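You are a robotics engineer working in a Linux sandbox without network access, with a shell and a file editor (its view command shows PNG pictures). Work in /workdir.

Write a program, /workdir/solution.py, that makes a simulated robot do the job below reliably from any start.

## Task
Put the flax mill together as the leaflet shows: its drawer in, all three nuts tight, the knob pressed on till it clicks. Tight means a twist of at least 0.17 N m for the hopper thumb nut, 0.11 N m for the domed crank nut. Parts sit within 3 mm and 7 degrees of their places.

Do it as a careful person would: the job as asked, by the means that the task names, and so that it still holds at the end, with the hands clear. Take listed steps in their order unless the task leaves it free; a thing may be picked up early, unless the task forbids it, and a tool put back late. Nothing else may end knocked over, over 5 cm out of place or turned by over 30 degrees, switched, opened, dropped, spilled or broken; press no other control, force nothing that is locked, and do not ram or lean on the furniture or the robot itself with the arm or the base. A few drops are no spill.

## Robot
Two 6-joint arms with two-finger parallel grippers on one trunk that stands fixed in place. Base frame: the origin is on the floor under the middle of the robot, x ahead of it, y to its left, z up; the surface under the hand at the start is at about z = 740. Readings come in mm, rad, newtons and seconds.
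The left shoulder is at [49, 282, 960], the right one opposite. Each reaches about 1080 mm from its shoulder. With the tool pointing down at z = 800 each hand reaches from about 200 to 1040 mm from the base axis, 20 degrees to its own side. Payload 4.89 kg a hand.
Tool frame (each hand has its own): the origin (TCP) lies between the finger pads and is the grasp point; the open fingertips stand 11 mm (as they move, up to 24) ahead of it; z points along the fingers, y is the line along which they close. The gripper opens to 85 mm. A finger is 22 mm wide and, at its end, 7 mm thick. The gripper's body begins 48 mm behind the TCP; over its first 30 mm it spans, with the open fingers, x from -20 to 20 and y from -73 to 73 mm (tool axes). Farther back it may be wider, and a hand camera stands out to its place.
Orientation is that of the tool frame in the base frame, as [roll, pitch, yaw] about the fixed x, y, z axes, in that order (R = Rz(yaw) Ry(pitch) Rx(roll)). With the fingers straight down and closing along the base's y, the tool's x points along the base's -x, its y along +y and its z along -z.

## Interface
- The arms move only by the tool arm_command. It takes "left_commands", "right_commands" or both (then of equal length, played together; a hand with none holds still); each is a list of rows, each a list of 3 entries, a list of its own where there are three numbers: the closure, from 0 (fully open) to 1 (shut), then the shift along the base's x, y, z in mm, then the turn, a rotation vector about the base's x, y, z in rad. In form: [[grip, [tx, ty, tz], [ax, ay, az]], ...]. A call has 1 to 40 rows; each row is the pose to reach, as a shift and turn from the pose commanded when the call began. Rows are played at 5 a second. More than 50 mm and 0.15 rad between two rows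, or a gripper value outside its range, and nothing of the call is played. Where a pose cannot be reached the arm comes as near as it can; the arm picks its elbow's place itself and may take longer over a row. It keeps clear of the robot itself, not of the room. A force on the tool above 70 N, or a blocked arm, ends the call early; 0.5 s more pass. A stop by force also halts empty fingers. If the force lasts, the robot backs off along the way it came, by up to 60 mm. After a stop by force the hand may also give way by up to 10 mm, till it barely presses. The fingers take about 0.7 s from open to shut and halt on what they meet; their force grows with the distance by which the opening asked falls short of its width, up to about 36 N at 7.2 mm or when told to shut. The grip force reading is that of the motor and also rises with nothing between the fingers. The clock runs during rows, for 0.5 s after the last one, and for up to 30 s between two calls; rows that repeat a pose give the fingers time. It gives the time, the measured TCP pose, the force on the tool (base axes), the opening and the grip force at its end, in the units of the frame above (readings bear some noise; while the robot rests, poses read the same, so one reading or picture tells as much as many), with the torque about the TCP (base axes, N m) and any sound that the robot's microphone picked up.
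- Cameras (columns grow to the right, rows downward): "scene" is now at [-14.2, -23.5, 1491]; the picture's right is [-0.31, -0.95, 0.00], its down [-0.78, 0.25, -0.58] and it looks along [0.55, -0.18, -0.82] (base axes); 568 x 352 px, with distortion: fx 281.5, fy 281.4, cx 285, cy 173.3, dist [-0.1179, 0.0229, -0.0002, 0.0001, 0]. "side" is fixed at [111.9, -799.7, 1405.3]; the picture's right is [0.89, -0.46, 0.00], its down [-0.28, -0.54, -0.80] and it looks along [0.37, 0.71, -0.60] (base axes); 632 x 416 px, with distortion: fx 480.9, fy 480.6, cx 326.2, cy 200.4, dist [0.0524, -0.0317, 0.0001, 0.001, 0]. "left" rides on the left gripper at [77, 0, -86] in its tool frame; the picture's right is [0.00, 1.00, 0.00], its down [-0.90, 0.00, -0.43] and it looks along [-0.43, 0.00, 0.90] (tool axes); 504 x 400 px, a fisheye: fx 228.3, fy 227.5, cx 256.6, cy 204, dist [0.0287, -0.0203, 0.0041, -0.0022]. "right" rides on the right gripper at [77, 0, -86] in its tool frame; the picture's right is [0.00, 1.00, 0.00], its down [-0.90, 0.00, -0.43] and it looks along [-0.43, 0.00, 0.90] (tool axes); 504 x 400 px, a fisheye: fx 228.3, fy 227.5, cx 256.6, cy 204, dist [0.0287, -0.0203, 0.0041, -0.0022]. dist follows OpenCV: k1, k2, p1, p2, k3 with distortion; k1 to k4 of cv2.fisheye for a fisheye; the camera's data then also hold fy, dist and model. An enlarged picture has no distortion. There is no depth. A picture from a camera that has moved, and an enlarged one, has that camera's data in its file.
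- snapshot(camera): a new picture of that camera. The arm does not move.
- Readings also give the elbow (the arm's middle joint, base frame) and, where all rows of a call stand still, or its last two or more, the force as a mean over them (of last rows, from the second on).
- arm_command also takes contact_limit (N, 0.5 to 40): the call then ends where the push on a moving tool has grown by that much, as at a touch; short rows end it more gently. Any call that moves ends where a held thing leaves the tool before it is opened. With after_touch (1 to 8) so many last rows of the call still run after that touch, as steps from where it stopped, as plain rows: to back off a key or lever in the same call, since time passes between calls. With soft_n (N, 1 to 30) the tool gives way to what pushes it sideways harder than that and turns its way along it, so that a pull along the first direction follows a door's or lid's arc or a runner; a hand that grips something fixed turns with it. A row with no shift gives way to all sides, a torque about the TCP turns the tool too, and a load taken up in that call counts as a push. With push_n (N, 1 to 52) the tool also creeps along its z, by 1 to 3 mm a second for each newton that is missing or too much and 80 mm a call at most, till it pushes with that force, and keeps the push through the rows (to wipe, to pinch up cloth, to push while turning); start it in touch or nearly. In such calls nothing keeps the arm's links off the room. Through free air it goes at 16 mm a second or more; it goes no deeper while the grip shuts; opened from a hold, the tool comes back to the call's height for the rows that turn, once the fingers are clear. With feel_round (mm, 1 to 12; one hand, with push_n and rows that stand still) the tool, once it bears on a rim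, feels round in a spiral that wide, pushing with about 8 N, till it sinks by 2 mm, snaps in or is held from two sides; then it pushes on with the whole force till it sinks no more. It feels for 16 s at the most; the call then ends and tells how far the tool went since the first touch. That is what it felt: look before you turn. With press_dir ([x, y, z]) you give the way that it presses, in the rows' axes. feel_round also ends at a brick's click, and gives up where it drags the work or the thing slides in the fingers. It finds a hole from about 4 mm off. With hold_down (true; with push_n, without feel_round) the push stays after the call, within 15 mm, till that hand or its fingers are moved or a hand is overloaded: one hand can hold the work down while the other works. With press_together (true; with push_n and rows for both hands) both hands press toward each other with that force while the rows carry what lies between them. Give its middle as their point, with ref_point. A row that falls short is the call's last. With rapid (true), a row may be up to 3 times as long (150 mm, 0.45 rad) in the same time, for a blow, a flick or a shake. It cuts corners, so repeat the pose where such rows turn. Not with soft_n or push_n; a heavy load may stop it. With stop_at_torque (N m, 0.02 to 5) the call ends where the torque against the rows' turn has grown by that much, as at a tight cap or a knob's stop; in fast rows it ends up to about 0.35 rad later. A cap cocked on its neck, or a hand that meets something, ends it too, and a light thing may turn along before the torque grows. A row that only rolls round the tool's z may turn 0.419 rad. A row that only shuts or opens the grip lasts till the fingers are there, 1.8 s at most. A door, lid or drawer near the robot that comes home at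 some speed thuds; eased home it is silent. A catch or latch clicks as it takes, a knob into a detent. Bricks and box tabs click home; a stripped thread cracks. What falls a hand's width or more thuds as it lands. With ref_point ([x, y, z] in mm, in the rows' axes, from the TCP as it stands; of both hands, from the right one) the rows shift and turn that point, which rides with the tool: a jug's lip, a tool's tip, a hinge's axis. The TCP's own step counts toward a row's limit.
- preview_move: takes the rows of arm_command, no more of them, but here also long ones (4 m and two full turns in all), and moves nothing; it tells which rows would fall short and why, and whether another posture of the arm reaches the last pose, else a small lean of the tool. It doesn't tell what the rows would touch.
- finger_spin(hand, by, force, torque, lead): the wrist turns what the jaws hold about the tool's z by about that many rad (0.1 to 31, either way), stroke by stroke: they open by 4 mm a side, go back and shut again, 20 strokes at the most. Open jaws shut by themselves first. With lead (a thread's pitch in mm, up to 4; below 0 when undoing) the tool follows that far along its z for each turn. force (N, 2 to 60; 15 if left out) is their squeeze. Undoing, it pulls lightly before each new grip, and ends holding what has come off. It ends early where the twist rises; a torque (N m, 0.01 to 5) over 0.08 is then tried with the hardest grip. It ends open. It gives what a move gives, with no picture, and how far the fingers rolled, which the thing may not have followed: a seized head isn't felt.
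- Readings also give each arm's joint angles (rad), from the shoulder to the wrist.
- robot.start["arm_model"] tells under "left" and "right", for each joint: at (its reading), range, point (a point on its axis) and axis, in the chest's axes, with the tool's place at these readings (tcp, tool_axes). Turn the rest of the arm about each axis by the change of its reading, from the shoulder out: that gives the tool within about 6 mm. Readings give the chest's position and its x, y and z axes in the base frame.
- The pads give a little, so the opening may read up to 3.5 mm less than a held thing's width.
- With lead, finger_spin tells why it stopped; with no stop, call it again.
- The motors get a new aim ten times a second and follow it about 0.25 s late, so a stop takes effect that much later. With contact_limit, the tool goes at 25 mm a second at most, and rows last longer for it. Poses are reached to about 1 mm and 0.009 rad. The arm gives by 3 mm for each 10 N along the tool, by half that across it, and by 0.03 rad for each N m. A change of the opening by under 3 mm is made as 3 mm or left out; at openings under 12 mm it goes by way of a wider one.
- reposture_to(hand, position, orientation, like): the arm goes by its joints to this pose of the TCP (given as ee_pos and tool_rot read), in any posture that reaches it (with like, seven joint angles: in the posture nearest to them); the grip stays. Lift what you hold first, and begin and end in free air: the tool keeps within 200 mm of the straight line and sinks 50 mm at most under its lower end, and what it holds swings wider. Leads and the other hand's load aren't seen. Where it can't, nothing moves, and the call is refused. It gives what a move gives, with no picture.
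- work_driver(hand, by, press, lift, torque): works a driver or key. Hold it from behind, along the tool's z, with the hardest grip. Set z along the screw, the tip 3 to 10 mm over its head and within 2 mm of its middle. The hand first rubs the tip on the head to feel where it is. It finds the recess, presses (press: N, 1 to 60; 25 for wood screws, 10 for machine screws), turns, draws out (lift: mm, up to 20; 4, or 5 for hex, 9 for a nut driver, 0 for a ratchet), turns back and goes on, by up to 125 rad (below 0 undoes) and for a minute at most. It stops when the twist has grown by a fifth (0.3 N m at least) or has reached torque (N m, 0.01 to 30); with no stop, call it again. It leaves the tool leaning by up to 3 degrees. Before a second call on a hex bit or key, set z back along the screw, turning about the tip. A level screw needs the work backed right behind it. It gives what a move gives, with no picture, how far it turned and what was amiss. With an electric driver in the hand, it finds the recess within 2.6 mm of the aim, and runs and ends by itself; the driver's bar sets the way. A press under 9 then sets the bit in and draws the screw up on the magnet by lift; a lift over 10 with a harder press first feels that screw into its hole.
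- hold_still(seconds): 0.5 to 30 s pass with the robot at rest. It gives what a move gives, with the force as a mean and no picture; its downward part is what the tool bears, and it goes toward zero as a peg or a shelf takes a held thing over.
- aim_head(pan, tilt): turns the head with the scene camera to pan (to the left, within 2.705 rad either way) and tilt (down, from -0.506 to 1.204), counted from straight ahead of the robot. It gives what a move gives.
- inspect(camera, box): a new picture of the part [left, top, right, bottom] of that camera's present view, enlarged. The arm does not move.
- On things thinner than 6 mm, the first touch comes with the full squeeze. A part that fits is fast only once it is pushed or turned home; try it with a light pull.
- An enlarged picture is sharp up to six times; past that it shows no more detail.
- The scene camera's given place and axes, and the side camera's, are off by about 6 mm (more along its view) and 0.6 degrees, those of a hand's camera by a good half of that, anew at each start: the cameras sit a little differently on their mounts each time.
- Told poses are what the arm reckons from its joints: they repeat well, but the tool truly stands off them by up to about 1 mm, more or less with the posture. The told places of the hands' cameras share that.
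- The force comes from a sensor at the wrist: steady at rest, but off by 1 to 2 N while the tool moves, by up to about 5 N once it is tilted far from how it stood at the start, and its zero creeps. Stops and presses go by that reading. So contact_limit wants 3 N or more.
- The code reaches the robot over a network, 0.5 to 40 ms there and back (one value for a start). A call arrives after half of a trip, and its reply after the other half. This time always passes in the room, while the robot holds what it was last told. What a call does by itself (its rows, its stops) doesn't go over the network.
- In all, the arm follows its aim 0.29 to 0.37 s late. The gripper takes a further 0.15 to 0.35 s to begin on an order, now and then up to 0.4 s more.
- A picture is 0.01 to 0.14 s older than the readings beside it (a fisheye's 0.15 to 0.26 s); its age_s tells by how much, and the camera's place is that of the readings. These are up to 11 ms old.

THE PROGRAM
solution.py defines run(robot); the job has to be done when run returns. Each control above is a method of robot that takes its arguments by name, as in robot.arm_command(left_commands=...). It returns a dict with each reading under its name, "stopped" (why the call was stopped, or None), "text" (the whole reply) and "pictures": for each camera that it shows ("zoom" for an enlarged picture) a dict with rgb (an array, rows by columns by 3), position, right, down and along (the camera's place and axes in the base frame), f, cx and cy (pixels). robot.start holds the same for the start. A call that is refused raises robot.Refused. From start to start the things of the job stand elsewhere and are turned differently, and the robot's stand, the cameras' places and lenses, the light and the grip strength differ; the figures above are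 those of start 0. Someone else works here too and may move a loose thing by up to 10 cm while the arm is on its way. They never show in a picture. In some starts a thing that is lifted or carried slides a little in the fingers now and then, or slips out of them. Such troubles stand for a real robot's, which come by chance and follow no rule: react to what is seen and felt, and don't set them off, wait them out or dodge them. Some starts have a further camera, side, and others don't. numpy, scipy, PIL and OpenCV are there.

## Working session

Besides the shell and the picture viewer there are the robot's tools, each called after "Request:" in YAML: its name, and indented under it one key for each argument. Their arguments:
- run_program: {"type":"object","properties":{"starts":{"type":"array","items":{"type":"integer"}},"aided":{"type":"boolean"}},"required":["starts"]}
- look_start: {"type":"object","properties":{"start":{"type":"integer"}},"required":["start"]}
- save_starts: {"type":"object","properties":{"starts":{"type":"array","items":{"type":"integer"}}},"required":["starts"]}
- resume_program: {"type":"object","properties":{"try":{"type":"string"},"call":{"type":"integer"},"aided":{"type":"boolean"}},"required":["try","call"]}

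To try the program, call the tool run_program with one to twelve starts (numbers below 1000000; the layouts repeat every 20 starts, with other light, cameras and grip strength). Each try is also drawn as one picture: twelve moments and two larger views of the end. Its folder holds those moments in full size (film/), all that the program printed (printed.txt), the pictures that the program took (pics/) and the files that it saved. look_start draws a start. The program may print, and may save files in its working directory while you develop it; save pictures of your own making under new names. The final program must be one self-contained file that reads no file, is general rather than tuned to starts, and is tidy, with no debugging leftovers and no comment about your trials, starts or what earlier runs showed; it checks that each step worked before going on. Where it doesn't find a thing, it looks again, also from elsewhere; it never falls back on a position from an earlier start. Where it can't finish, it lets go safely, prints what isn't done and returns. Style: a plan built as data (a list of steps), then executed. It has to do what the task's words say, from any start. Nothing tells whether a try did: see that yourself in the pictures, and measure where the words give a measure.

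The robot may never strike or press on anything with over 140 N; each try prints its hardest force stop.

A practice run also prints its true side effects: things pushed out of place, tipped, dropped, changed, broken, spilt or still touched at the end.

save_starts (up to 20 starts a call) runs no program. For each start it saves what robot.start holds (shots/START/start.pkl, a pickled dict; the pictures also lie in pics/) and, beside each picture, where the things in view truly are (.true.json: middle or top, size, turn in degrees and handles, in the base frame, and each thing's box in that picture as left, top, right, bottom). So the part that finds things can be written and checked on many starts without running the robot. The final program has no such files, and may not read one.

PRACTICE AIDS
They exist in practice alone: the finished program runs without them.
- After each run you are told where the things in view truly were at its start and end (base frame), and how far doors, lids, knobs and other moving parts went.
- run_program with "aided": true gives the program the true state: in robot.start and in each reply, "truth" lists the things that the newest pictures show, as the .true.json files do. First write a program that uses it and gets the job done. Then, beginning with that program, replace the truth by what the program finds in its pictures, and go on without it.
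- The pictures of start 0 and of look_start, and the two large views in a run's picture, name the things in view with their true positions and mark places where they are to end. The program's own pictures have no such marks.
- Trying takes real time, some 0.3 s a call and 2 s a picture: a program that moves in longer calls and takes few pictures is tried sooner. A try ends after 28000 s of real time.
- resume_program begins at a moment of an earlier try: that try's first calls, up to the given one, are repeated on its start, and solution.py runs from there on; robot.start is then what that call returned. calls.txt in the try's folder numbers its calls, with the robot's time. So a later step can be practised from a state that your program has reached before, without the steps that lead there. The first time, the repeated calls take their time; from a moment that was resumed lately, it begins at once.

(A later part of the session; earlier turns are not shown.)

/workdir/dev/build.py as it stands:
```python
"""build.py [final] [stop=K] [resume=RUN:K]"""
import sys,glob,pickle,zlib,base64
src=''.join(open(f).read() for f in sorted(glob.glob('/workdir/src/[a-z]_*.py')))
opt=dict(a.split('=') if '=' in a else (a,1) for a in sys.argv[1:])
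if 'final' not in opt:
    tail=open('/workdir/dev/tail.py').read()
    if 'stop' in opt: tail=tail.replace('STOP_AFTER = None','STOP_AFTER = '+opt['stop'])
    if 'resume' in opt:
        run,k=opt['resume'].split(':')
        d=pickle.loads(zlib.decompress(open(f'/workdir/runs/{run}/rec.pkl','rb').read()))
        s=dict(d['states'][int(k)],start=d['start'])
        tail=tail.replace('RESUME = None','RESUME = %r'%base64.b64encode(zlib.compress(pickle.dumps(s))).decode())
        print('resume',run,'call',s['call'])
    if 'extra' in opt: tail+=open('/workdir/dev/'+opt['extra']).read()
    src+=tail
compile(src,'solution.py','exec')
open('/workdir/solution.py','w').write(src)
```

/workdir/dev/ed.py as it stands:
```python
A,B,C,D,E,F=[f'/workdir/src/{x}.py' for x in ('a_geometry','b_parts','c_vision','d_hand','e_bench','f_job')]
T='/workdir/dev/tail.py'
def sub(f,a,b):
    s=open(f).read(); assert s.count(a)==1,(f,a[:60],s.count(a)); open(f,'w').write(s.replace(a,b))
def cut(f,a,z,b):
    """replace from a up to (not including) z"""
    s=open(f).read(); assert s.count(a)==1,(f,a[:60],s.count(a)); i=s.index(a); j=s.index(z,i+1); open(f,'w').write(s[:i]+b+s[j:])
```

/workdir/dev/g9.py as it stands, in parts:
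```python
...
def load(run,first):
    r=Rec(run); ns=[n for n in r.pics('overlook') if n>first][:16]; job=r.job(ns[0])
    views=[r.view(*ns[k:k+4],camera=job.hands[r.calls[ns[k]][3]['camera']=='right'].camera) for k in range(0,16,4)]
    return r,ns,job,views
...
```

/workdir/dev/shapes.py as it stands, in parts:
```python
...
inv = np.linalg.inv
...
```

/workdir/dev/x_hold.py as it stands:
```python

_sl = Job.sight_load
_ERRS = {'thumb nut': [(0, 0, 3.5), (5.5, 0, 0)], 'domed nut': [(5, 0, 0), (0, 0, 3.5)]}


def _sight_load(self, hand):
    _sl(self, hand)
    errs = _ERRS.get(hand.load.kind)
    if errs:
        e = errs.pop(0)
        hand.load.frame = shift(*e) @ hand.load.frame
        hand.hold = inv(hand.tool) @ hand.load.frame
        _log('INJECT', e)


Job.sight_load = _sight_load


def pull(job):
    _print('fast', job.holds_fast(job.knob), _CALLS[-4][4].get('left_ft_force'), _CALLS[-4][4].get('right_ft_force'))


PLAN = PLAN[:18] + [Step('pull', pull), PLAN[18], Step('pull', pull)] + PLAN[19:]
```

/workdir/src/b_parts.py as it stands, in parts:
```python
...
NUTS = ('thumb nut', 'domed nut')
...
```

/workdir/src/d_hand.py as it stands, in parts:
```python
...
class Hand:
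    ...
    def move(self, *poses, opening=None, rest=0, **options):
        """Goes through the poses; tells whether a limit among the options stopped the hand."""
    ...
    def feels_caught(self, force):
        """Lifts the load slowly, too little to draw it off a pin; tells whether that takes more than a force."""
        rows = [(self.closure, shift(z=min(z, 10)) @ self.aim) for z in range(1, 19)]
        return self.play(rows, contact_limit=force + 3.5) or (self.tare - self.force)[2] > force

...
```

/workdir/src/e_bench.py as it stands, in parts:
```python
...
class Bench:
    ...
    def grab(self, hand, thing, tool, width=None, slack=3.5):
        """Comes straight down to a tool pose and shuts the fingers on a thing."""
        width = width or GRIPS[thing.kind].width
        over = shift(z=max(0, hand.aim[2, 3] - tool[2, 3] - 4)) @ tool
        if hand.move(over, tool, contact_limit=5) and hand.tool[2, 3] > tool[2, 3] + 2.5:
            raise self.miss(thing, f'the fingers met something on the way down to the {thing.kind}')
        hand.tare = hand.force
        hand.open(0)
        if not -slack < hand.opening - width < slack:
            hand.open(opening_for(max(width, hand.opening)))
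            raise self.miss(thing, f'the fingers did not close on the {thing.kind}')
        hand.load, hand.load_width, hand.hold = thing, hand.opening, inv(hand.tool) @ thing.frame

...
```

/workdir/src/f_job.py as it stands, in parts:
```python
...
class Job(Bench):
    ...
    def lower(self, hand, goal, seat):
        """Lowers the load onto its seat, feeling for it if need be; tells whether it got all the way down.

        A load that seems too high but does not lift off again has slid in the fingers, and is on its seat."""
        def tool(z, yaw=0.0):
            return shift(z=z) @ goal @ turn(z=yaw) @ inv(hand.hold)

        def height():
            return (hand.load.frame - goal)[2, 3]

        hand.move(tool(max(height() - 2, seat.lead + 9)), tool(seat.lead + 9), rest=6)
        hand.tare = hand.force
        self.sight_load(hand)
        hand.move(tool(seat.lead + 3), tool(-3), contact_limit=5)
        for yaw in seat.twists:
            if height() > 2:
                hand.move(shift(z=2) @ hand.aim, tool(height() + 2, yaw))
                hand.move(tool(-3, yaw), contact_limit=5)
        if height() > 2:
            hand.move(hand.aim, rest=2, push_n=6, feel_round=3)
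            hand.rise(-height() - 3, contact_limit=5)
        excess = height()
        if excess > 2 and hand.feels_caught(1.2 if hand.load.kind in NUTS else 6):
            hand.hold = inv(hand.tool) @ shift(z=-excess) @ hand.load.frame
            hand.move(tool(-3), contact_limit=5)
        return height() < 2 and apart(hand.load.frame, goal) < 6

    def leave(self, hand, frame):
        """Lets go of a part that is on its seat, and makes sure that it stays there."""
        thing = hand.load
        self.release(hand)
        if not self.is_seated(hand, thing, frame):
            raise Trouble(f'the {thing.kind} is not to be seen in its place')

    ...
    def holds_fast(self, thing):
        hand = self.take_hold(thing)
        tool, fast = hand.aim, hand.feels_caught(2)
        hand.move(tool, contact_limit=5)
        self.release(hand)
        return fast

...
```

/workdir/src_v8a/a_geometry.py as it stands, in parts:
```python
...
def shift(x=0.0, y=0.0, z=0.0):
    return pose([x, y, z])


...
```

```bash
cd /workdir/dev && sed -i "s/_ERRS = .*/_ERRS = {'thumb nut': [(-5.5, 0, 0), (0, 0, 0), (12, 0, 0)], 'domed nut': [(5, 0, 0), (0, 0, 3.5)]}/" x_hold.py && python3 build.py resume=038_start60:6 extra=x_hold.py
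```

```text
resume 038_start60 call 163
```

Request:
resume_program:
  try: "038_start60"
  call: 163
  aided: true

```text
start 60: the program ran to its end; ended at 1136 s after 769 calls; force stops 0; side effects: none; picture: runs/042_start60/film.png
truly, at the start (base frame, mm): mill body middle [581.0, -113.0, 789.0], turned 111.0 degrees; burr ring middle [439.0, -99.0, 751.0], turned 149.0 degrees; burr spindle middle [714.0, 132.0, 792.0], turned 139.0 degrees; mill hopper middle [624.0, 77.0, 766.0], turned -89.0 degrees; flanged bush middle [409.0, -244.0, 751.0], turned -62.0 degrees; hopper cover middle [449.0, -457.0, 744.0], turned -62.0 degrees; spacer collar middle [401.0, 0.0, 745.0], turned 43.0 degrees; mill crank middle [639.0, -257.0, 752.0], turned -149.0 degrees; meal drawer middle [482.0, 165.0, 761.0], turned -62.0 degrees; hopper thumb nut middle [518.0, 19.0, 747.0], turned -58.0 degrees; hopper thumb nut middle [551.0, -262.0, 747.0], turned -152.0 degrees; domed crank nut middle [489.0, -349.0, 749.0], turned -130.0 degrees; crank knob middle [677.0, -381.0, 756.0], turned 52.0 degrees; leaflet middle [864.0, -155.0, 873.0], turned -90.0 degrees
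truly, at the end (base frame, mm): mill body middle [580.0, -113.0, 789.0], turned 111.0 degrees; burr ring middle [580.0, -113.0, 819.0], turned 111.0 degrees; burr spindle middle [580.0, -113.0, 860.0], turned 139.0 degrees; mill hopper middle [580.0, -113.0, 846.0], turned -69.0 degrees; flanged bush middle [409.0, -244.0, 751.0], turned -62.0 degrees; hopper cover middle [449.0, -457.0, 744.0], turned -62.0 degrees; spacer collar middle [401.0, 0.0, 745.0], turned 43.0 degrees; mill crank middle [639.0, -257.0, 752.0], turned -149.0 degrees; meal drawer middle [598.0, -106.0, 773.0], turned 111.0 degrees; hopper thumb nut middle [603.0, -175.0, 833.0], turned 147.0 degrees; hopper thumb nut middle [541.0, -79.0, 829.0], turned -128.0 degrees; domed crank nut middle [489.0, -349.0, 749.0], turned -130.0 degrees; crank knob middle [677.0, -381.0, 756.0], turned 52.0 degrees
#242 Trying to tighten the second thumb nut: the thumb nut has come off.
#306 Trying to tighten the second thumb nut: the thumb nut is not to be seen.
#394 Trying to tighten the second thumb nut: the thumb nut is not to be seen.
#482 Trying to tighten the second thumb nut: the thumb nut is not to be seen.
#570 Trying to tighten the second thumb nut: the thumb nut is not to be seen.
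#658 Trying to tighten the second thumb nut: the thumb nut is not to be seen.
#746 Trying to tighten the second thumb nut: the thumb nut is not to be seen.
#834 Trying to tighten the second thumb nut: the thumb nut is not to be seen.
#922 Trying to tighten the second thumb nut: the thumb nut is not to be seen.
#932 Not done: tighten the second thumb nut; put the flanged bush in; put the cover on; put the spacer collar on; put the crank on; start the domed nut; tighten the domed nut; set the knob on its pin; swing the crank to where the leaflet shows it; pull; press the knob till it clicks; pull; level the crank; take the hands away.
last step 9 calls 932 clock 1135.7 MB 342
```

```bash
cd /workdir/dev && python3 - <<'E'
from ed import *
cut(F,'''        excess = height()
''','''    def leave(self''','''        error, is_nut = height(), hand.load.kind in NUTS
        if (abs(error) if is_nut else error) > 2 and hand.feels_caught(1.2 if is_nut else 6):
            hand.hold = inv(hand.tool) @ shift(z=-error) @ hand.load.frame
            hand.move(tool(-3), contact_limit=5)
        return height() < 2

''')
sub(F,"A load that seems too high but does not lift off again has slid in the fingers, and is on its seat.","A load that seems to stop at a wrong height but does not lift off again is on its seat all the same.")
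E
grep -A3 INJECT ../runs/042_start60/log.txt | sed 's/ T\[[^]]*\]//' | cut -c1-170; python3 build.py resume=038_start60:6 extra=x_hold.py
```

```text
INJECT (-5.5, 0, 0)
#185 t249 lower R4 [ 609.6 -174.5  867.9] y-39 o22.3 F[ 0.3 -0.3  0.3] contact=5 STOP 4 (right): TOUCH
#187 t255 lower R3 [ 613.9 -176.   862.8] y-39 o22.3 F[ 1.2 -0.5  2.3] push_n=6 feel_ro=3 the right tool went since the first touch: [4.3, -1.3, -5.0] | STOP 3 (right): i
#189 t256 lower>rise R1 [ 613.9 -176.   862.8] y-39 o22.3 F[ 1.9 -0.2  0.7] contact=5 STOP 1 (right): TOUCH
--
INJECT (0, 0, 0)
#198 t270 lower R4 [ 604.5 -174.4  860.7] y-39 o22.3 F[-0.2  0.7  0. ] contact=5 STOP 4 (right): TOUCH
PRINT Done: start the first thumb nut.
STEP 7 tighten the first thumb nut
--
INJECT (12, 0, 0)
#236 t398 lower R4 [542.4 -50.  861.2] y-39 o22.3 F[-1.8  1.   0.7] contact=5 STOP 4 (right): TOUCH
PRINT Done: start the second thumb nut.
STEP 9 tighten the second thumb nut
resume 038_start60 call 163
```

Request:
resume_program:
  try: "038_start60"
  call: 163
  aided: true

```text
start 60: the program ran to its end; ended at 1060 s after 452 calls; force stops 0; side effects: none; picture: runs/043_start60/film.png
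truly, at the start (base frame, mm): mill body middle [581.0, -113.0, 789.0], turned 111.0 degrees; burr ring middle [439.0, -99.0, 751.0], turned 149.0 degrees; burr spindle middle [714.0, 132.0, 792.0], turned 139.0 degrees; mill hopper middle [624.0, 77.0, 766.0], turned -89.0 degrees; flanged bush middle [409.0, -244.0, 751.0], turned -62.0 degrees; hopper cover middle [449.0, -457.0, 744.0], turned -62.0 degrees; spacer collar middle [401.0, 0.0, 745.0], turned 43.0 degrees; mill crank middle [639.0, -257.0, 752.0], turned -149.0 degrees; meal drawer middle [482.0, 165.0, 761.0], turned -62.0 degrees; hopper thumb nut middle [518.0, 19.0, 747.0], turned -58.0 degrees; hopper thumb nut middle [551.0, -262.0, 747.0], turned -152.0 degrees; domed crank nut middle [489.0, -349.0, 749.0], turned -130.0 degrees; crank knob middle [677.0, -381.0, 756.0], turned 52.0 degrees; leaflet middle [864.0, -155.0, 873.0], turned -90.0 degrees
truly, at the end (base frame, mm): mill body middle [579.0, -113.0, 789.0], turned 112.0 degrees; burr ring middle [578.0, -113.0, 819.0], turned 112.0 degrees; burr spindle middle [579.0, -113.0, 860.0], turned 111.0 degrees; mill hopper middle [579.0, -113.0, 846.0], turned -68.0 degrees; flanged bush middle [579.0, -113.0, 872.0], turned -24.0 degrees; hopper cover middle [579.0, -113.0, 876.0], turned -25.0 degrees; spacer collar middle [578.0, -113.0, 888.0], turned 38.0 degrees; mill crank middle [564.0, -78.0, 903.0], turned 111.0 degrees; meal drawer middle [597.0, -105.0, 773.0], turned 112.0 degrees; hopper thumb nut middle [604.0, -174.0, 833.0], turned 145.0 degrees; hopper thumb nut middle [554.0, -52.0, 833.0], turned 45.0 degrees; domed crank nut middle [578.0, -112.0, 911.0], turned 30.0 degrees; crank knob middle [551.0, -44.0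, 913.0], turned 91.0 degrees
#241 Trying to tighten the second thumb nut: the thumb nut has come off.
fast False [-0.5, 0.2, -0.5] [0.7, 0.3, -0.6]
fast True [0.1, 0.1, -0.2] [0.3, 0.3, -2.5]
last step 22 calls 615 clock 1059.7 MB 244
```

```bash
cd /workdir/dev && grep -A9 INJECT ../runs/043_start60/log.txt | sed 's/ T\[[^]]*\]//' | cut -c1-170 | tail -22; grep "holds_fast" ../runs/043_start60/log.txt | sed 's/ T\[[^]]*\]//' | cut -c1-170
```

```text
--
INJECT (12, 0, 0)
#235 t392 lower R4 [542.9 -51.2 862.3] y-39 o22.3 F[-0.7 -0.2 -0.2] contact=5 STOP 4 (right): TOUCH
PRINT Done: start the second thumb nut.
STEP 9 tighten the second thumb nut
#237 t395 tighten>catch_thread R9 [551.4 -39.2 862.9] y-108 o22.3 F[0.8 0.2 2.7] stop_at=0.12 
#238 t396 tighten>catch_thread>open R1 [551.4 -39.1 861.7] y-108 o30.4 F[ 0.2 -0.2 -0.5] heard: thud
#240 t397 tighten>catch_thread R1 [556.4 -51.1 861.8] y-108 o30.4 F[ 0.1 -0.4 -0.5] 
#241 t407 tighten>spin R31 [555.9 -50.9 861.3] y-108 o14.5 F[ 0.6 -0.4 -0.2] stop_at=0.11 
PRINT Trying to tighten the second thumb nut: the thumb nut has come off.
#243 t408 start_afresh>let_go L1 [ 399.5  499.9 1089.6] y-0 o65.5 F[ 0.  -0.6 -0.2] contact=30 
--
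INJECT (5, 0, 0)
#493 t841 lower R4 [ 574.9 -111.2  938.7] y171 o23.7 F[0.5 0.2 1.6] contact=5 STOP 4 (right): TOUCH
#495 t855 lower R3 [ 578.  -111.5  935.1] y171 o23.7 F[1.7 0.4 0.6] push_n=6 feel_ro=3 the right tool went since the first touch: [2.9, 0.6, -3.7] | STOP 3 (right): it sa
#497 t856 lower>rise R1 [ 578.1 -111.5  935.1] y171 o23.7 F[1.5 0.4 0.7] contact=5 STOP 1 (right): TOUCH
PRINT Done: start the domed nut.
STEP 15 tighten the domed nut
#499 t859 tighten_on_crank>travel L12 [485.9 -27.8 958.4] y-42 o36.3 F[-1.   1.6 -0.3] 
#501 t863 tighten_on_crank L2 [519.  -57.3 902.8] y-42 o36.3 F[-0.6  2.2 -0.5] contact=6 
#503 t866 tighten_on_crank>tighten>catch_thread R14 [ 582.3 -109.4  935.4] y57 o23.7 F[-3.1 -5.6  3.1] stop_at=0.12 
#504 t869 tighten_on_crank>tighten>catch_thread>open R1 [ 581.5 -109.7  934.7] y56 o31.5 F[ 0.6 -0.1  0.2] 
#551 t985 pull>holds_fast>take_hold>travel R9 [577.7 -20.7 970.1] y37 o42.1 F[-0.2  0.2 -0.8] 
#552 t985 pull>holds_fast>take_hold>sight_mill PIC r [83, 39, 278, 234]
#554 t991 pull>holds_fast>take_hold R4 [549.7 -42.2 961. ] y37 o42.1 F[ 0.8 -0.4 -0.3] 
#556 t993 pull>holds_fast>take_hold>grab R4 [550.1 -41.5 935.9] y37 o42.1 F[ 0.5 -0.2  1. ] contact=5 
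#557 t995 pull>holds_fast>take_hold>grab>open R1 [550.1 -41.5 936. ] y36 o27.6 F[0.6 0.3 1.1] 
#558 t1000 pull>holds_fast>feels_caught R18 [550.3 -41.8 946.6] y36 o27.6 F[ 0.7  0.3 -0.6] contact=5.5 
#560 t1001 pull>holds_fast R1 [550.2 -41.6 936.1] y36 o27.6 F[ 0.4 -0.4  0. ] contact=5 
#561 t1002 pull>holds_fast>release>open R1 [550.2 -41.6 936. ] y36 o37.3 F[ 0.4 -0.2 -0.2] 
#588 t1022 pull>holds_fast>take_hold>travel R9 [578.5 -21.7 970.2] y36 o41.6 F[-0.4  0.   0.1] 
#589 t1022 pull>holds_fast>take_hold>sight_mill PIC r [85, 39, 281, 235]
#591 t1028 pull>holds_fast>take_hold R4 [549.3 -42.6 961.2] y37 o41.6 F[-0.6  0.1 -0.2] 
#593 t1030 pull>holds_fast>take_hold>grab R4 [549.7 -42.7 935.4] y37 o41.6 F[ 0.   0.1 -0.2] contact=5 
#594 t1032 pull>holds_fast>take_hold>grab>open R1 [549.7 -42.5 935.4] y37 o28.1 F[-0.5  1.   0. ] 
#595 t1036 pull>holds_fast>feels_caught R18 [549.3 -42.3 945.5] y37 o28.1 F[ 0.3  0.3 -2.5] contact=5.5 
#597 t1037 pull>holds_fast R1 [549.5 -42.  936.1] y37 o28.1 F[ 0.6 -0.3 -2.2] contact=5 
#598 t1038 pull>holds_fast>release>open R1 [549.5 -42.  936.1] y37 o38.4 F[ 0.  -0.1 -0.2] 
```

```bash
cd /workdir/dev && python3 - <<'E'
from ed import *
sub(E,"if hand.move(over, tool, contact_limit=5) and","if hand.move(over, tool, contact_limit=5, rest=4) and")
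sub(F,"hand.feels_caught(2)","hand.feels_caught(1.4)")
E
cp -r ../src ../src_v9a; python3 build.py; cat ../src/a_geometry.py | head -60
```

```text
"""Puts the flax mill together as its leaflet shows.

Every part has a model made of simple solids. The models are matched to the edges in the hand
cameras' pictures, and they also tell what a hand would touch. Lengths are in mm, angles in rad.
"""
from contextlib import suppress
from copy import copy
from dataclasses import dataclass
from functools import lru_cache, partial
from itertools import islice, product, takewhile

import cv2
import numpy as np
from numpy import pi
from numpy.linalg import inv, norm
from scipy.optimize import linear_sum_assignment
from scipy.spatial.transform import Rotation

TABLE = 740.0


# ---------------------------------------------------------------- poses

def pose(xyz=(0, 0, 0), yaw=0.0, rot=None):
    """A 4 x 4 pose from a place and either a turn about z or a rotation matrix."""
    out = np.eye(4)
    c, s = np.cos(yaw), np.sin(yaw)
    out[:3, :3] = [[c, -s, 0], [s, c, 0], [0, 0, 1]] if rot is None else rot
    out[:3, 3] = xyz
    return out


def shift(x=0.0, y=0.0, z=0.0):
    return pose([x, y, z])


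def turn(x=0.0, y=0.0, z=0.0):
    return pose(rot=Rotation.from_rotvec([x, y, z]).as_matrix())


def apply(frame, points):
    return np.asarray(points, float) @ frame[:3, :3].T + frame[:3, 3]


def carried(frame, rows):
    """Rows of a point and some directions, moved by a pose."""
    rows = rows @ frame[:3, :3].T
    rows[:, 0] += frame[:3, 3]
    return rows


def unit(v):
    return v / (norm(v, axis=-1, keepdims=True) + 1e-12)


def wrap(angle, period=2 * pi):
    return (angle + period / 2) % period - period / 2


def yaw_of(frame):
```

Request:
run_program:
  starts: [91,92,93,94,95,96,97,98,99,100,101,102]
  aided: true

```text
start 91: the program ran to its end; ended at 986 s after 593 calls; force stops 0; side effects: none; picture: runs/044_start91/film.png
truly, at the start (base frame, mm): mill body middle [589.0, 89.0, 789.0], turned 76.0 degrees; burr ring middle [506.0, -81.0, 751.0], turned -93.0 degrees; burr spindle middle [695.0, 12.0, 792.0], turned 123.0 degrees; mill hopper middle [703.0, 349.0, 766.0], turned -137.0 degrees; flanged bush middle [705.0, -84.0, 751.0], turned 92.0 degrees; hopper cover middle [481.0, -188.0, 744.0], turned -154.0 degrees; spacer collar middle [646.0, 214.0, 745.0], turned 19.0 degrees; mill crank middle [741.0, -307.0, 752.0], turned -68.0 degrees; meal drawer middle [464.0, 267.0, 761.0], turned 15.0 degrees; hopper thumb nut middle [442.0, -85.0, 747.0], turned -153.0 degrees; hopper thumb nut middle [447.0, 74.0, 747.0], turned 22.0 degrees; domed crank nut middle [584.0, -231.0, 749.0], turned 174.0 degrees; crank knob middle [415.0, -318.0, 756.0], turned 116.0 degrees; leaflet middle [912.0, 68.0, 873.0], turned -85.0 degrees
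truly, at the end (base frame, mm): mill body middle [586.0, 89.0, 789.0], turned 76.0 degrees; burr ring middle [586.0, 90.0, 819.0], turned -104.0 degrees; burr spindle middle [586.0, 89.0, 860.0], turned 75.0 degrees; mill hopper middle [586.0, 89.0, 846.0], turned -104.0 degrees; flanged bush middle [586.0, 89.0, 871.0], turned 109.0 degrees; hopper cover middle [586.0, 89.0, 876.0], turned -138.0 degrees; spacer collar middle [586.0, 90.0, 888.0], turned 18.0 degrees; mill crank middle [595.0, 126.0, 903.0], turned 76.0 degrees; meal drawer middle [606.0, 85.0, 773.0], turned 76.0 degrees; hopper thumb nut middle [602.0, 154.0, 833.0], turned 171.0 degrees; hopper thumb nut middle [571.0, 25.0, 833.0], turned -64.0 degrees; domed crank nut middle [586.0, 90.0, 911.0], turned -69.0 degrees; crank knob middle [604.0, 161.0, 914.0], turned 163.0 degrees
#69 Trying to start the drawer in its slot: the spindle has left the fingers.
last step 20 calls 593 clock 985.7 MB 269

start 92: the program ran to its end; ended at 1059 s after 615 calls; force stops 0; side effects: none; picture: runs/044_start92/film.png
truly, at the start (base frame, mm): mill body middle [474.0, 55.0, 789.0], turned -161.0 degrees; burr ring middle [365.0, 201.0, 751.0], turned 148.0 degrees; burr spindle middle [336.0, 17.0, 792.0], turned 132.0 degrees; mill hopper middle [552.0, 264.0, 766.0], turned -94.0 degrees; flanged bush middle [632.0, -54.0, 751.0], turned 4.0 degrees; hopper cover middle [608.0, -241.0, 744.0], turned 99.0 degrees; spacer collar middle [422.0, -75.0, 745.0], turned 82.0 degrees; mill crank middle [565.0, -110.0, 752.0], turned -24.0 degrees; meal drawer middle [405.0, 342.0, 761.0], turned 62.0 degrees; hopper thumb nut middle [518.0, -213.0, 747.0], turned -110.0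 degrees; hopper thumb nut middle [342.0, 104.0, 747.0], turned 134.0 degrees; domed crank nut middle [318.0, -45.0, 749.0], turned -173.0 degrees; crank knob middle [424.0, -256.0, 756.0], turned -102.0 degrees; leaflet middle [804.0, 33.0, 873.0], turned -92.0 degrees
truly, at the end (base frame, mm): mill body middle [474.0, 55.0, 789.0], turned -160.0 degrees; burr ring middle [474.0, 55.0, 819.0], turned -161.0 degrees; burr spindle middle [474.0, 54.0, 860.0], turned 109.0 degrees; mill hopper middle [474.0, 55.0, 846.0], turned -161.0 degrees; flanged bush middle [474.0, 54.0, 872.0], turned 22.0 degrees; hopper cover middle [474.0, 55.0, 876.0], turned 135.0 degrees; spacer collar middle [473.0, 54.0, 888.0], turned 101.0 degrees; mill crank middle [439.0, 42.0, 903.0], turned -161.0 degrees; meal drawer middle [466.0, 73.0, 773.0], turned -160.0 degrees; hopper thumb nut middle [412.0, 33.0, 833.0], turned -98.0 degrees; hopper thumb nut middle [536.0, 77.0, 833.0], turned -171.0 degrees; domed crank nut middle [473.0, 54.0, 911.0], turned -137.0 degrees; crank knob middle [404.0, 30.0, 913.0], turned -68.0 degrees
#148 Trying to stand the spindle in the ring: the spindle has left the fingers.
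#226 Trying to put the hopper on: the hopper is not where it was.
last step 20 calls 615 clock 1059.3 MB 273

start 93: the program ran to its end; ended at 967 s after 574 calls; force stops 0; side effects: none; picture: runs/044_start93/film.png
truly, at the start (base frame, mm): mill body middle [566.0, 18.0, 789.0], turned -169.0 degrees; burr ring middle [420.0, 149.0, 751.0], turned 86.0 degrees; burr spindle middle [447.0, 260.0, 792.0], turned -66.0 degrees; mill hopper middle [551.0, 273.0, 766.0], turned -106.0 degrees; flanged bush middle [337.0, 153.0, 751.0], turned -91.0 degrees; hopper cover middle [406.0, -49.0, 744.0], turned -15.0 degrees; spacer collar middle [508.0, 157.0, 745.0], turned -153.0 degrees; mill crank middle [690.0, -156.0, 752.0], turned 83.0 degrees; meal drawer middle [591.0, 499.0, 761.0], turned 125.0 degrees; hopper thumb nut middle [400.0, -263.0, 747.0], turned -95.0 degrees; hopper thumb nut middle [585.0, 137.0, 747.0], turned 22.0 degrees; domed crank nut middle [445.0, -191.0, 749.0], turned -53.0 degrees; crank knob middle [520.0, -213.0, 756.0], turned 92.0 degrees; leaflet middle [809.0, 157.0, 873.0], turned -96.0 degrees
truly, at the end (base frame, mm): mill body middle [566.0, 19.0, 789.0], turned -169.0 degrees; burr ring middle [566.0, 18.0, 819.0], turned 10.0 degrees; burr spindle middle [565.0, 18.0, 861.0], turned -79.0 degrees; mill hopper middle [566.0, 19.0, 846.0], turned -169.0 degrees; flanged bush middle [565.0, 18.0, 872.0], turned -93.0 degrees; hopper cover middle [566.0, 19.0, 876.0], turned -4.0 degrees; spacer collar middle [565.0, 18.0, 888.0], turned 171.0 degrees; mill crank middle [528.0, 11.0, 902.0], turned -169.0 degrees; meal drawer middle [562.0, 38.0, 773.0], turned -169.0 degrees; hopper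 thumb nut middle [501.0, 6.0, 833.0], turned -93.0 degrees; hopper thumb nut middle [631.0, 32.0, 833.0], turned -69.0 degrees; domed crank nut middle [564.0, 18.0, 912.0], turned 172.0 degrees; crank knob middle [492.0, 4.0, 912.0], turned 117.0 degrees; orange ring cup middle [390.0, -770.0, 754.0], turned -90.0 degrees; pink ring cup middle [495.0, -770.0, 754.0], turned -90.0 degrees
#107 Trying to start the drawer in its slot: the fingers did not close on the collar.
last step 20 calls 574 clock 967.3 MB 262

start 94: the program ran to its end; ended at 955 s after 567 calls; force stops 0; side effects: none; picture: runs/044_start94/film.png
truly, at the start (base frame, mm): mill body middle [420.0, 66.0, 789.0], turned 9.0 degrees; burr ring middle [349.0, 183.0, 751.0], turned 70.0 degrees; burr spindle middle [652.0, 65.0, 792.0], turned 1.0 degrees; mill hopper middle [541.0, 310.0, 766.0], turned 64.0 degrees; flanged bush middle [570.0, -114.0, 751.0], turned 61.0 degrees; hopper cover middle [480.0, -151.0, 744.0], turned 98.0 degrees; spacer collar middle [552.0, 103.0, 745.0], turned -45.0 degrees; mill crank middle [355.0, -82.0, 752.0], turned -54.0 degrees; meal drawer middle [393.0, 310.0, 761.0], turned -12.0 degrees; hopper thumb nut middle [623.0, -65.0, 747.0], turned 91.0 degrees; hopper thumb nut middle [444.0, -215.0, 747.0], turned 62.0 degrees; domed crank nut middle [578.0, -8.0, 749.0], turned 144.0 degrees; crank knob middle [646.0, -118.0, 756.0], turned -142.0 degrees; leaflet middle [801.0, 64.0, 873.0], turned -89.0 degrees
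truly, at the end (base frame, mm): mill body middle [420.0, 67.0, 789.0], turned 9.0 degrees; burr ring middle [420.0, 67.0, 819.0], turned 9.0 degrees; burr spindle middle [420.0, 67.0, 860.0], turned 99.0 degrees; mill hopper middle [419.0, 68.0, 846.0], turned 9.0 degrees; flanged bush middle [420.0, 67.0, 872.0], turned 90.0 degrees; hopper cover middle [419.0, 68.0, 876.0], turned 122.0 degrees; spacer collar middle [421.0, 67.0, 888.0], turned -33.0 degrees; mill crank middle [457.0, 73.0, 903.0], turned 9.0 degrees; meal drawer middle [423.0, 48.0, 773.0], turned 9.0 degrees; hopper thumb nut middle [354.0, 57.0, 833.0], turned 72.0 degrees; hopper thumb nut middle [485.0, 78.0, 833.0], turned 50.0 degrees; domed crank nut middle [421.0, 68.0, 911.0], turned 21.0 degrees; crank knob middle [493.0, 79.0, 913.0], turned -119.0 degrees
#220 Trying to start the second thumb nut: the thumb nut is not where it was.
last step 20 calls 567 clock 954.6 MB 269

start 95: the program ran to its end; ended at 882 s after 496 calls; force stops 0; side effects: none; picture: runs/044_start95/film.png
truly, at the start (base frame, mm): mill body middle [532.0, -62.0, 789.0], turned -33.0 degrees; burr ring middle [448.0, 85.0, 751.0], turned -174.0 degrees; burr spindle middle [445.0, -181.0, 792.0], turned -87.0 degrees; mill hopper middle [678.0, 261.0, 766.0], turned -121.0 degrees; flanged bush middle [385.0, -33.0, 751.0], turned 7.0 degrees; hopper cover middle [640.0, -214.0, 744.0], turned 89.0 degrees; spacer collar middle [587.0, 92.0, 745.0], turned 74.0 degrees; mill crank middle [419.0, -381.0, 752.0], turned 35.0 degrees; meal drawer middle [420.0, 242.0, 761.0], turned 62.0 degrees; hopper thumb nut middle [555.0, -402.0, 747.0], turned -41.0 degrees; hopper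 thumb nut middle [580.0, -191.0, 747.0], turned 159.0 degrees; domed crank nut middle [448.0, -272.0, 749.0], turned 95.0 degrees; crank knob middle [514.0, -286.0, 756.0], turned 85.0 degrees; leaflet middle [824.0, -167.0, 873.0], turned -92.0 degrees
truly, at the end (base frame, mm): mill body middle [532.0, -62.0, 789.0], turned -33.0 degrees; burr ring middle [532.0, -62.0, 819.0], turned 148.0 degrees; burr spindle middle [533.0, -62.0, 860.0], turned 57.0 degrees; mill hopper middle [532.0, -62.0, 846.0], turned 147.0 degrees; flanged bush middle [533.0, -62.0, 872.0], turned 6.0 degrees; hopper cover middle [532.0, -62.0, 876.0], turned 101.0 degrees; spacer collar middle [534.0, -63.0, 888.0], turned 45.0 degrees; mill crank middle [565.0, -82.0, 903.0], turned -33.0 degrees; meal drawer middle [522.0, -79.0, 773.0], turned -33.0 degrees; hopper thumb nut middle [477.0, -26.0, 833.0], turned -70.0 degrees; hopper thumb nut middle [588.0, -99.0, 833.0], turned 173.0 degrees; domed crank nut middle [534.0, -63.0, 911.0], turned 88.0 degrees; crank knob middle [596.0, -102.0, 913.0], turned 112.0 degrees
last step 20 calls 496 clock 881.9 MB 272

start 96: the program ran to its end; ended at 858 s after 473 calls; force stops 0; side effects: none; picture: runs/044_start96/film.png
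truly, at the start (base frame, mm): mill body middle [532.0, -128.0, 789.0], turned -74.0 degrees; burr ring middle [433.0, 194.0, 751.0], turned 148.0 degrees; burr spindle middle [561.0, 32.0, 792.0], turned -166.0 degrees; mill hopper middle [415.0, 350.0, 766.0], turned -170.0 degrees; flanged bush middle [644.0, -308.0, 751.0], turned 12.0 degrees; hopper cover middle [475.0, 49.0, 744.0], turned 96.0 degrees; spacer collar middle [572.0, 103.0, 745.0], turned -78.0 degrees; mill crank middle [674.0, -40.0, 752.0], turned -77.0 degrees; meal drawer middle [600.0, 272.0, 761.0], turned -161.0 degrees; hopper thumb nut middle [377.0, -97.0, 747.0], turned 100.0 degrees; hopper thumb nut middle [412.0, -318.0, 747.0], turned -67.0 degrees; domed crank nut middle [486.0, -333.0, 749.0], turned 177.0 degrees; crank knob middle [436.0, 125.0, 756.0], turned 172.0 degrees; leaflet middle [823.0, -53.0, 873.0], turned -86.0 degrees
truly, at the end (base frame, mm): mill body middle [530.0, -128.0, 789.0], turned -74.0 degrees; burr ring middle [530.0, -128.0, 819.0], turned 107.0 degrees; burr spindle middle [531.0, -129.0, 860.0], turned 17.0 degrees; mill hopper middle [531.0, -128.0, 846.0], turned 106.0 degrees; flanged bush middle [531.0, -129.0, 871.0], turned 27.0 degrees; hopper cover middle [530.0, -128.0, 876.0], turned 82.0 degrees; spacer collar middle [531.0, -129.0, 888.0], turned -82.0 degrees; mill crank middle [541.0, -164.0, 903.0], turned -73.0 degrees; meal drawer middle [511.0, -133.0, 773.0], turned -74.0 degrees; hopper thumb nut middle [512.0, -65.0, 833.0], turned -1.0 degrees; hopper thumb nut middle [549.0, -192.0, 833.0], turned -62.0 degrees; domed crank nut middle [531.0, -129.0, 911.0], turned -164.0 degrees; crank knob middle [552.0, -199.0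, 913.0], turned 156.0 degrees
last step 20 calls 473 clock 857.5 MB 253

start 97: the program ran to its end; ended at 946 s after 534 calls; force stops 0; side effects: none; picture: runs/044_start97/film.png
truly, at the start (base frame, mm): mill body middle [578.0, -45.0, 789.0], turned 93.0 degrees; burr ring middle [717.0, 79.0, 751.0], turned -97.0 degrees; burr spindle middle [509.0, 71.0, 792.0], turned 104.0 degrees; mill hopper middle [643.0, 208.0, 766.0], turned -103.0 degrees; flanged bush middle [594.0, -358.0, 751.0], turned -138.0 degrees; hopper cover middle [568.0, -213.0, 744.0], turned -110.0 degrees; spacer collar middle [391.0, -26.0, 745.0], turned -120.0 degrees; mill crank middle [440.0, -2.0, 752.0], turned 95.0 degrees; meal drawer middle [401.0, 277.0, 761.0], turned 8.0 degrees; hopper thumb nut middle [555.0, 119.0, 747.0], turned -15.0 degrees; hopper thumb nut middle [403.0, -186.0, 747.0], turned -119.0 degrees; domed crank nut middle [401.0, -271.0, 749.0], turned 16.0 degrees; crank knob middle [474.0, -201.0, 756.0], turned 87.0 degrees; leaflet middle [866.0, 54.0, 873.0], turned -91.0 degrees
truly, at the end (base frame, mm): mill body middle [576.0, -49.0, 789.0], turned 89.0 degrees; burr ring middle [577.0, -49.0, 819.0], turned -91.0 degrees; burr spindle middle [577.0, -48.0, 861.0], turned -3.0 degrees; mill hopper middle [577.0, -49.0, 846.0], turned -91.0 degrees; flanged bush middle [577.0, -49.0, 872.0], turned -114.0 degrees; hopper cover middle [577.0, -49.0, 876.0], turned -96.0 degrees; spacer collar middle [577.0, -48.0, 888.0], turned -144.0 degrees; mill crank middle [578.0, -10.0, 902.0], turned 88.0 degrees; meal drawer middle [596.0, -50.0, 773.0], turned 89.0 degrees; hopper thumb nut middle [576.0, -115.0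, 833.0], turned -149.0 degrees; hopper thumb nut middle [577.0, 17.0, 833.0], turned 137.0 degrees; domed crank nut middle [577.0, -47.0, 911.0], turned 103.0 degrees; crank knob middle [579.0, 26.0, 912.0], turned 116.0 degrees
#418 Trying to set the knob on its pin: the knob is not where it was.
last step 20 calls 534 clock 945.6 MB 255

start 98: the program ran to its end; ended at 797 s after 464 calls; force stops 0; side effects: none; picture: runs/044_start98/film.png
truly, at the start (base frame, mm): mill body middle [569.0, -17.0, 789.0], turned -45.0 degrees; burr ring middle [371.0, 73.0, 751.0], turned -45.0 degrees; burr spindle middle [485.0, 158.0, 792.0], turned 87.0 degrees; mill hopper middle [598.0, 287.0, 766.0], turned -129.0 degrees; flanged bush middle [521.0, -196.0, 751.0], turned -103.0 degrees; hopper cover middle [510.0, -374.0, 744.0], turned -25.0 degrees; spacer collar middle [389.0, -329.0, 745.0], turned 120.0 degrees; mill crank middle [535.0, -271.0, 752.0], turned -173.0 degrees; meal drawer middle [373.0, -79.0, 761.0], turned -122.0 degrees; hopper thumb nut middle [650.0, -389.0, 747.0], turned -76.0 degrees; hopper thumb nut middle [433.0, -390.0, 747.0], turned -50.0 degrees; domed crank nut middle [382.0, -193.0, 749.0], turned -95.0 degrees; crank knob middle [455.0, -274.0, 756.0], turned -111.0 degrees; leaflet middle [799.0, -128.0, 873.0], turned -96.0 degrees
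truly, at the end (base frame, mm): mill body middle [569.0, -17.0, 789.0], turned -45.0 degrees; burr ring middle [569.0, -17.0, 819.0], turned -46.0 degrees; burr spindle middle [570.0, -17.0, 860.0], turned -134.0 degrees; mill hopper middle [569.0, -17.0, 846.0], turned 134.0 degrees; flanged bush middle [570.0, -17.0, 872.0], turned -96.0 degrees; hopper cover middle [569.0, -17.0, 876.0], turned 50.0 degrees; spacer collar middle [570.0, -17.0, 888.0], turned 126.0 degrees; mill crank middle [597.0, -43.0, 903.0], turned -45.0 degrees; meal drawer middle [555.0, -32.0, 773.0], turned -45.0 degrees; hopper thumb nut middle [522.0, 30.0, 833.0], turned -118.0 degrees; hopper thumb nut middle [615.0, -65.0, 833.0], turned -29.0 degrees; domed crank nut middle [571.0, -17.0, 911.0], turned -116.0 degrees; crank knob middle [623.0, -68.0, 913.0], turned -81.0 degrees
last step 20 calls 464 clock 797.4 MB 268

start 99: the program ran to its end; ended at 895 s after 536 calls; force stops 0; side effects: none; picture: runs/044_start99/film.png
truly, at the start (base frame, mm): mill body middle [365.0, 181.0, 789.0], turned 172.0 degrees; burr ring middle [606.0, 64.0, 751.0], turned -58.0 degrees; burr spindle middle [440.0, 32.0, 792.0], turned -147.0 degrees; mill hopper middle [520.0, 323.0, 766.0], turned -89.0 degrees; flanged bush middle [461.0, -109.0, 751.0], turned -79.0 degrees; hopper cover middle [365.0, -217.0, 744.0], turned -125.0 degrees; spacer collar middle [593.0, -128.0, 745.0], turned 59.0 degrees; mill crank middle [333.0, 17.0, 752.0], turned 103.0 degrees; meal drawer middle [389.0, 323.0, 761.0], turned 109.0 degrees; hopper thumb nut middle [418.0, -127.0, 747.0], turned -19.0 degrees; hopper thumb nut middle [593.0, -236.0, 747.0], turned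 -122.0 degrees; domed crank nut middle [488.0, -37.0, 749.0], turned -146.0 degrees; crank knob middle [519.0, 47.0, 756.0], turned -99.0 degrees; leaflet middle [808.0, 11.0, 873.0], turned -89.0 degrees
truly, at the end (base frame, mm): mill body middle [364.0, 182.0, 789.0], turned 172.0 degrees; burr ring middle [365.0, 183.0, 819.0], turned -8.0 degrees; burr spindle middle [364.0, 182.0, 861.0], turned 172.0 degrees; mill hopper middle [365.0, 182.0, 846.0], turned 171.0 degrees; flanged bush middle [365.0, 182.0, 872.0], turned -66.0 degrees; hopper cover middle [365.0, 182.0, 876.0], turned -88.0 degrees; spacer collar middle [364.0, 182.0, 888.0], turned 84.0 degrees; mill crank middle [327.0, 187.0, 903.0], turned 172.0 degrees; meal drawer middle [367.0, 202.0, 773.0], turned 172.0 degrees; hopper thumb nut middle [430.0, 173.0, 833.0], turned -6.0 degrees; hopper thumb nut middle [299.0, 192.0, 833.0], turned -129.0 degrees; domed crank nut middle [364.0, 182.0, 911.0], turned -167.0 degrees; crank knob middle [291.0, 192.0, 912.0], turned -103.0 degrees
#228 Trying to start the second thumb nut: the thumb nut has left the fingers.
last step 20 calls 536 clock 895.0 MB 260

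start 100: the program ran to its end; ended at 817 s after 475 calls; force stops 0; side effects: none; picture: runs/044_start100/film.png
truly, at the start (base frame, mm): mill body middle [581.0, -113.0, 789.0], turned 111.0 degrees; burr ring middle [439.0, -100.0, 751.0], turned 149.0 degrees; burr spindle middle [714.0, 131.0, 792.0], turned 139.0 degrees; mill hopper middle [624.0, 77.0, 766.0], turned -89.0 degrees; flanged bush middle [409.0, -244.0, 751.0], turned -62.0 degrees; hopper cover middle [448.0, -457.0, 744.0], turned -62.0 degrees; spacer collar middle [401.0, 0.0, 745.0], turned 43.0 degrees; mill crank middle [639.0, -258.0, 752.0], turned -149.0 degrees; meal drawer middle [482.0, 165.0, 761.0], turned -62.0 degrees; hopper thumb nut middle [518.0, 19.0, 747.0], turned -58.0 degrees; hopper thumb nut middle [551.0, -262.0, 747.0], turned -152.0 degrees; domed crank nut middle [489.0, -350.0, 749.0], turned -130.0 degrees; crank knob middle [676.0, -381.0, 756.0], turned 52.0 degrees; leaflet middle [864.0, -156.0, 873.0], turned -90.0 degrees
truly, at the end (base frame, mm): mill body middle [578.0, -114.0, 789.0], turned 112.0 degrees; burr ring middle [578.0, -114.0, 819.0], turned 112.0 degrees; burr spindle middle [578.0, -114.0, 861.0], turned 109.0 degrees; mill hopper middle [578.0, -114.0, 846.0], turned -68.0 degrees; flanged bush middle [578.0, -114.0, 872.0], turned -53.0 degrees; hopper cover middle [578.0, -114.0, 876.0], turned -54.0 degrees; spacer collar middle [578.0, -113.0, 888.0], turned 19.0 degrees; mill crank middle [565.0, -79.0, 903.0], turned 109.0 degrees; meal drawer middle [597.0, -107.0, 773.0], turned 112.0 degrees; hopper thumb nut middle [603.0, -175.0, 833.0], turned 145.0 degrees; hopper thumb nut middle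 [553.0, -53.0, 833.0], turned -152.0 degrees; domed crank nut middle [578.0, -113.0, 911.0], turned 47.0 degrees; crank knob middle [553.0, -44.0, 912.0], turned 92.0 degrees
last step 20 calls 475 clock 816.5 MB 264

start 101: the program ran to its end; ended at 992 s after 577 calls; force stops 0; side effects: none; picture: runs/044_start101/film.png
truly, at the start (base frame, mm): mill body middle [515.0, 80.0, 789.0], turned -29.0 degrees; burr ring middle [670.0, 185.0, 751.0], turned -139.0 degrees; burr spindle middle [336.0, 88.0, 792.0], turned -121.0 degrees; mill hopper middle [617.0, 332.0, 766.0], turned -65.0 degrees; flanged bush middle [668.0, -143.0, 751.0], turned -117.0 degrees; hopper cover middle [380.0, -94.0, 744.0], turned 114.0 degrees; spacer collar middle [526.0, -264.0, 745.0], turned -103.0 degrees; mill crank middle [549.0, -68.0, 752.0], turned 175.0 degrees; meal drawer middle [439.0, 302.0, 761.0], turned 94.0 degrees; hopper thumb nut middle [674.0, -29.0, 747.0], turned -19.0 degrees; hopper thumb nut middle [664.0, -97.0, 747.0], turned 57.0 degrees; domed crank nut middle [463.0, -85.0, 749.0], turned -130.0 degrees; crank knob middle [480.0, -143.0, 756.0], turned 58.0 degrees; leaflet middle [842.0, 40.0, 873.0], turned -88.0 degrees
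truly, at the end (base frame, mm): mill body middle [515.0, 80.0, 789.0], turned -28.0 degrees; burr ring middle [515.0, 80.0, 819.0], turned 150.0 degrees; burr spindle middle [516.0, 81.0, 860.0], turned 62.0 degrees; mill hopper middle [515.0, 81.0, 846.0], turned -28.0 degrees; flanged bush middle [516.0, 81.0, 872.0], turned -109.0 degrees; hopper cover middle [516.0, 80.0, 876.0], turned 176.0 degrees; spacer collar middle [517.0, 80.0, 888.0], turned -79.0 degrees; mill crank middle [550.0, 64.0, 903.0], turned -28.0 degrees; meal drawer middle [506.0, 62.0, 773.0], turned -29.0 degrees; hopper thumb nut middle [573.0, 49.0, 833.0], turned -51.0 degrees; hopper thumb nut middle [457.0, 111.0, 833.0], turned -27.0 degrees; domed crank nut middle [517.0, 81.0, 911.0], turned -118.0 degrees; crank knob middle [582.0, 47.0, 912.0], turned 75.0 degrees; orange ring cup middle [390.0, -770.0, 754.0], turned -90.0 degrees; pink ring cup middle [495.0, -770.0, 754.0], turned -90.0 degrees
#88 Trying to start the drawer in its slot: the drawer has left the fingers.
last step 20 calls 577 clock 992.2 MB 295

start 102: the program ran to its end; ended at 1484 s after 942 calls; force stops 0; side effects: none; picture: runs/044_start102/film.png
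truly, at the start (base frame, mm): mill body middle [542.0, -43.0, 789.0], turned -101.0 degrees; burr ring middle [342.0, 68.0, 751.0], turned 4.0 degrees; burr spindle middle [323.0, 243.0, 792.0], turned -47.0 degrees; mill hopper middle [558.0, 248.0, 766.0], turned 116.0 degrees; flanged bush middle [370.0, -117.0, 751.0], turned 85.0 degrees; hopper cover middle [592.0, -298.0, 744.0], turned -55.0 degrees; spacer collar middle [416.0, 120.0, 745.0], turned 174.0 degrees; mill crank middle [333.0, -293.0, 752.0], turned 96.0 degrees; meal drawer middle [403.0, 237.0, 761.0], turned 179.0 degrees; hopper thumb nut middle [391.0, -234.0, 747.0], turned 118.0 degrees; hopper thumb nut middle [382.0, -393.0, 747.0], turned 95.0 degrees; domed crank nut middle [361.0, -38.0, 749.0], turned -177.0 degrees; crank knob middle [407.0, -2.0, 756.0], turned -78.0 degrees; leaflet middle [767.0, -179.0, 873.0], turned -93.0 degrees
truly, at the end (base frame, mm): mill body middle [541.0, -43.0, 789.0], turned -100.0 degrees; burr ring middle [540.0, -42.0, 819.0], turned -100.0 degrees; burr spindle middle [541.0, -44.0, 861.0], turned 81.0 degrees; mill hopper middle [541.0, -43.0, 846.0], turned 80.0 degrees; flanged bush middle [541.0, -44.0, 871.0], turned 84.0 degrees; hopper cover middle [541.0, -43.0, 876.0], turned -35.0 degrees; spacer collar middle [541.0, -44.0, 888.0], turned 147.0 degrees; mill crank middle [535.0, -81.0, 902.0], turned -99.0 degrees; meal drawer middle [521.0, -39.0, 773.0], turned -100.0 degrees; hopper thumb nut middle [529.0, -108.0, 833.0], turned -1.0 degrees; hopper thumb nut middle [553.0, 22.0, 833.0], turned -177.0 degrees; domed crank nut middle [541.0, -45.0, 911.0], turned 119.0 degrees; crank knob middle [529.0, -117.0, 912.0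], turned -135.0 degrees
#190 Trying to put the hopper on: the hopper is not where it was.
#426 Trying to tighten the first thumb nut: the thumb nut does not get tight.
#711 Trying to put the spacer collar on: the collar has left the fingers.
last step 20 calls 942 clock 1483.9 MB 289
```

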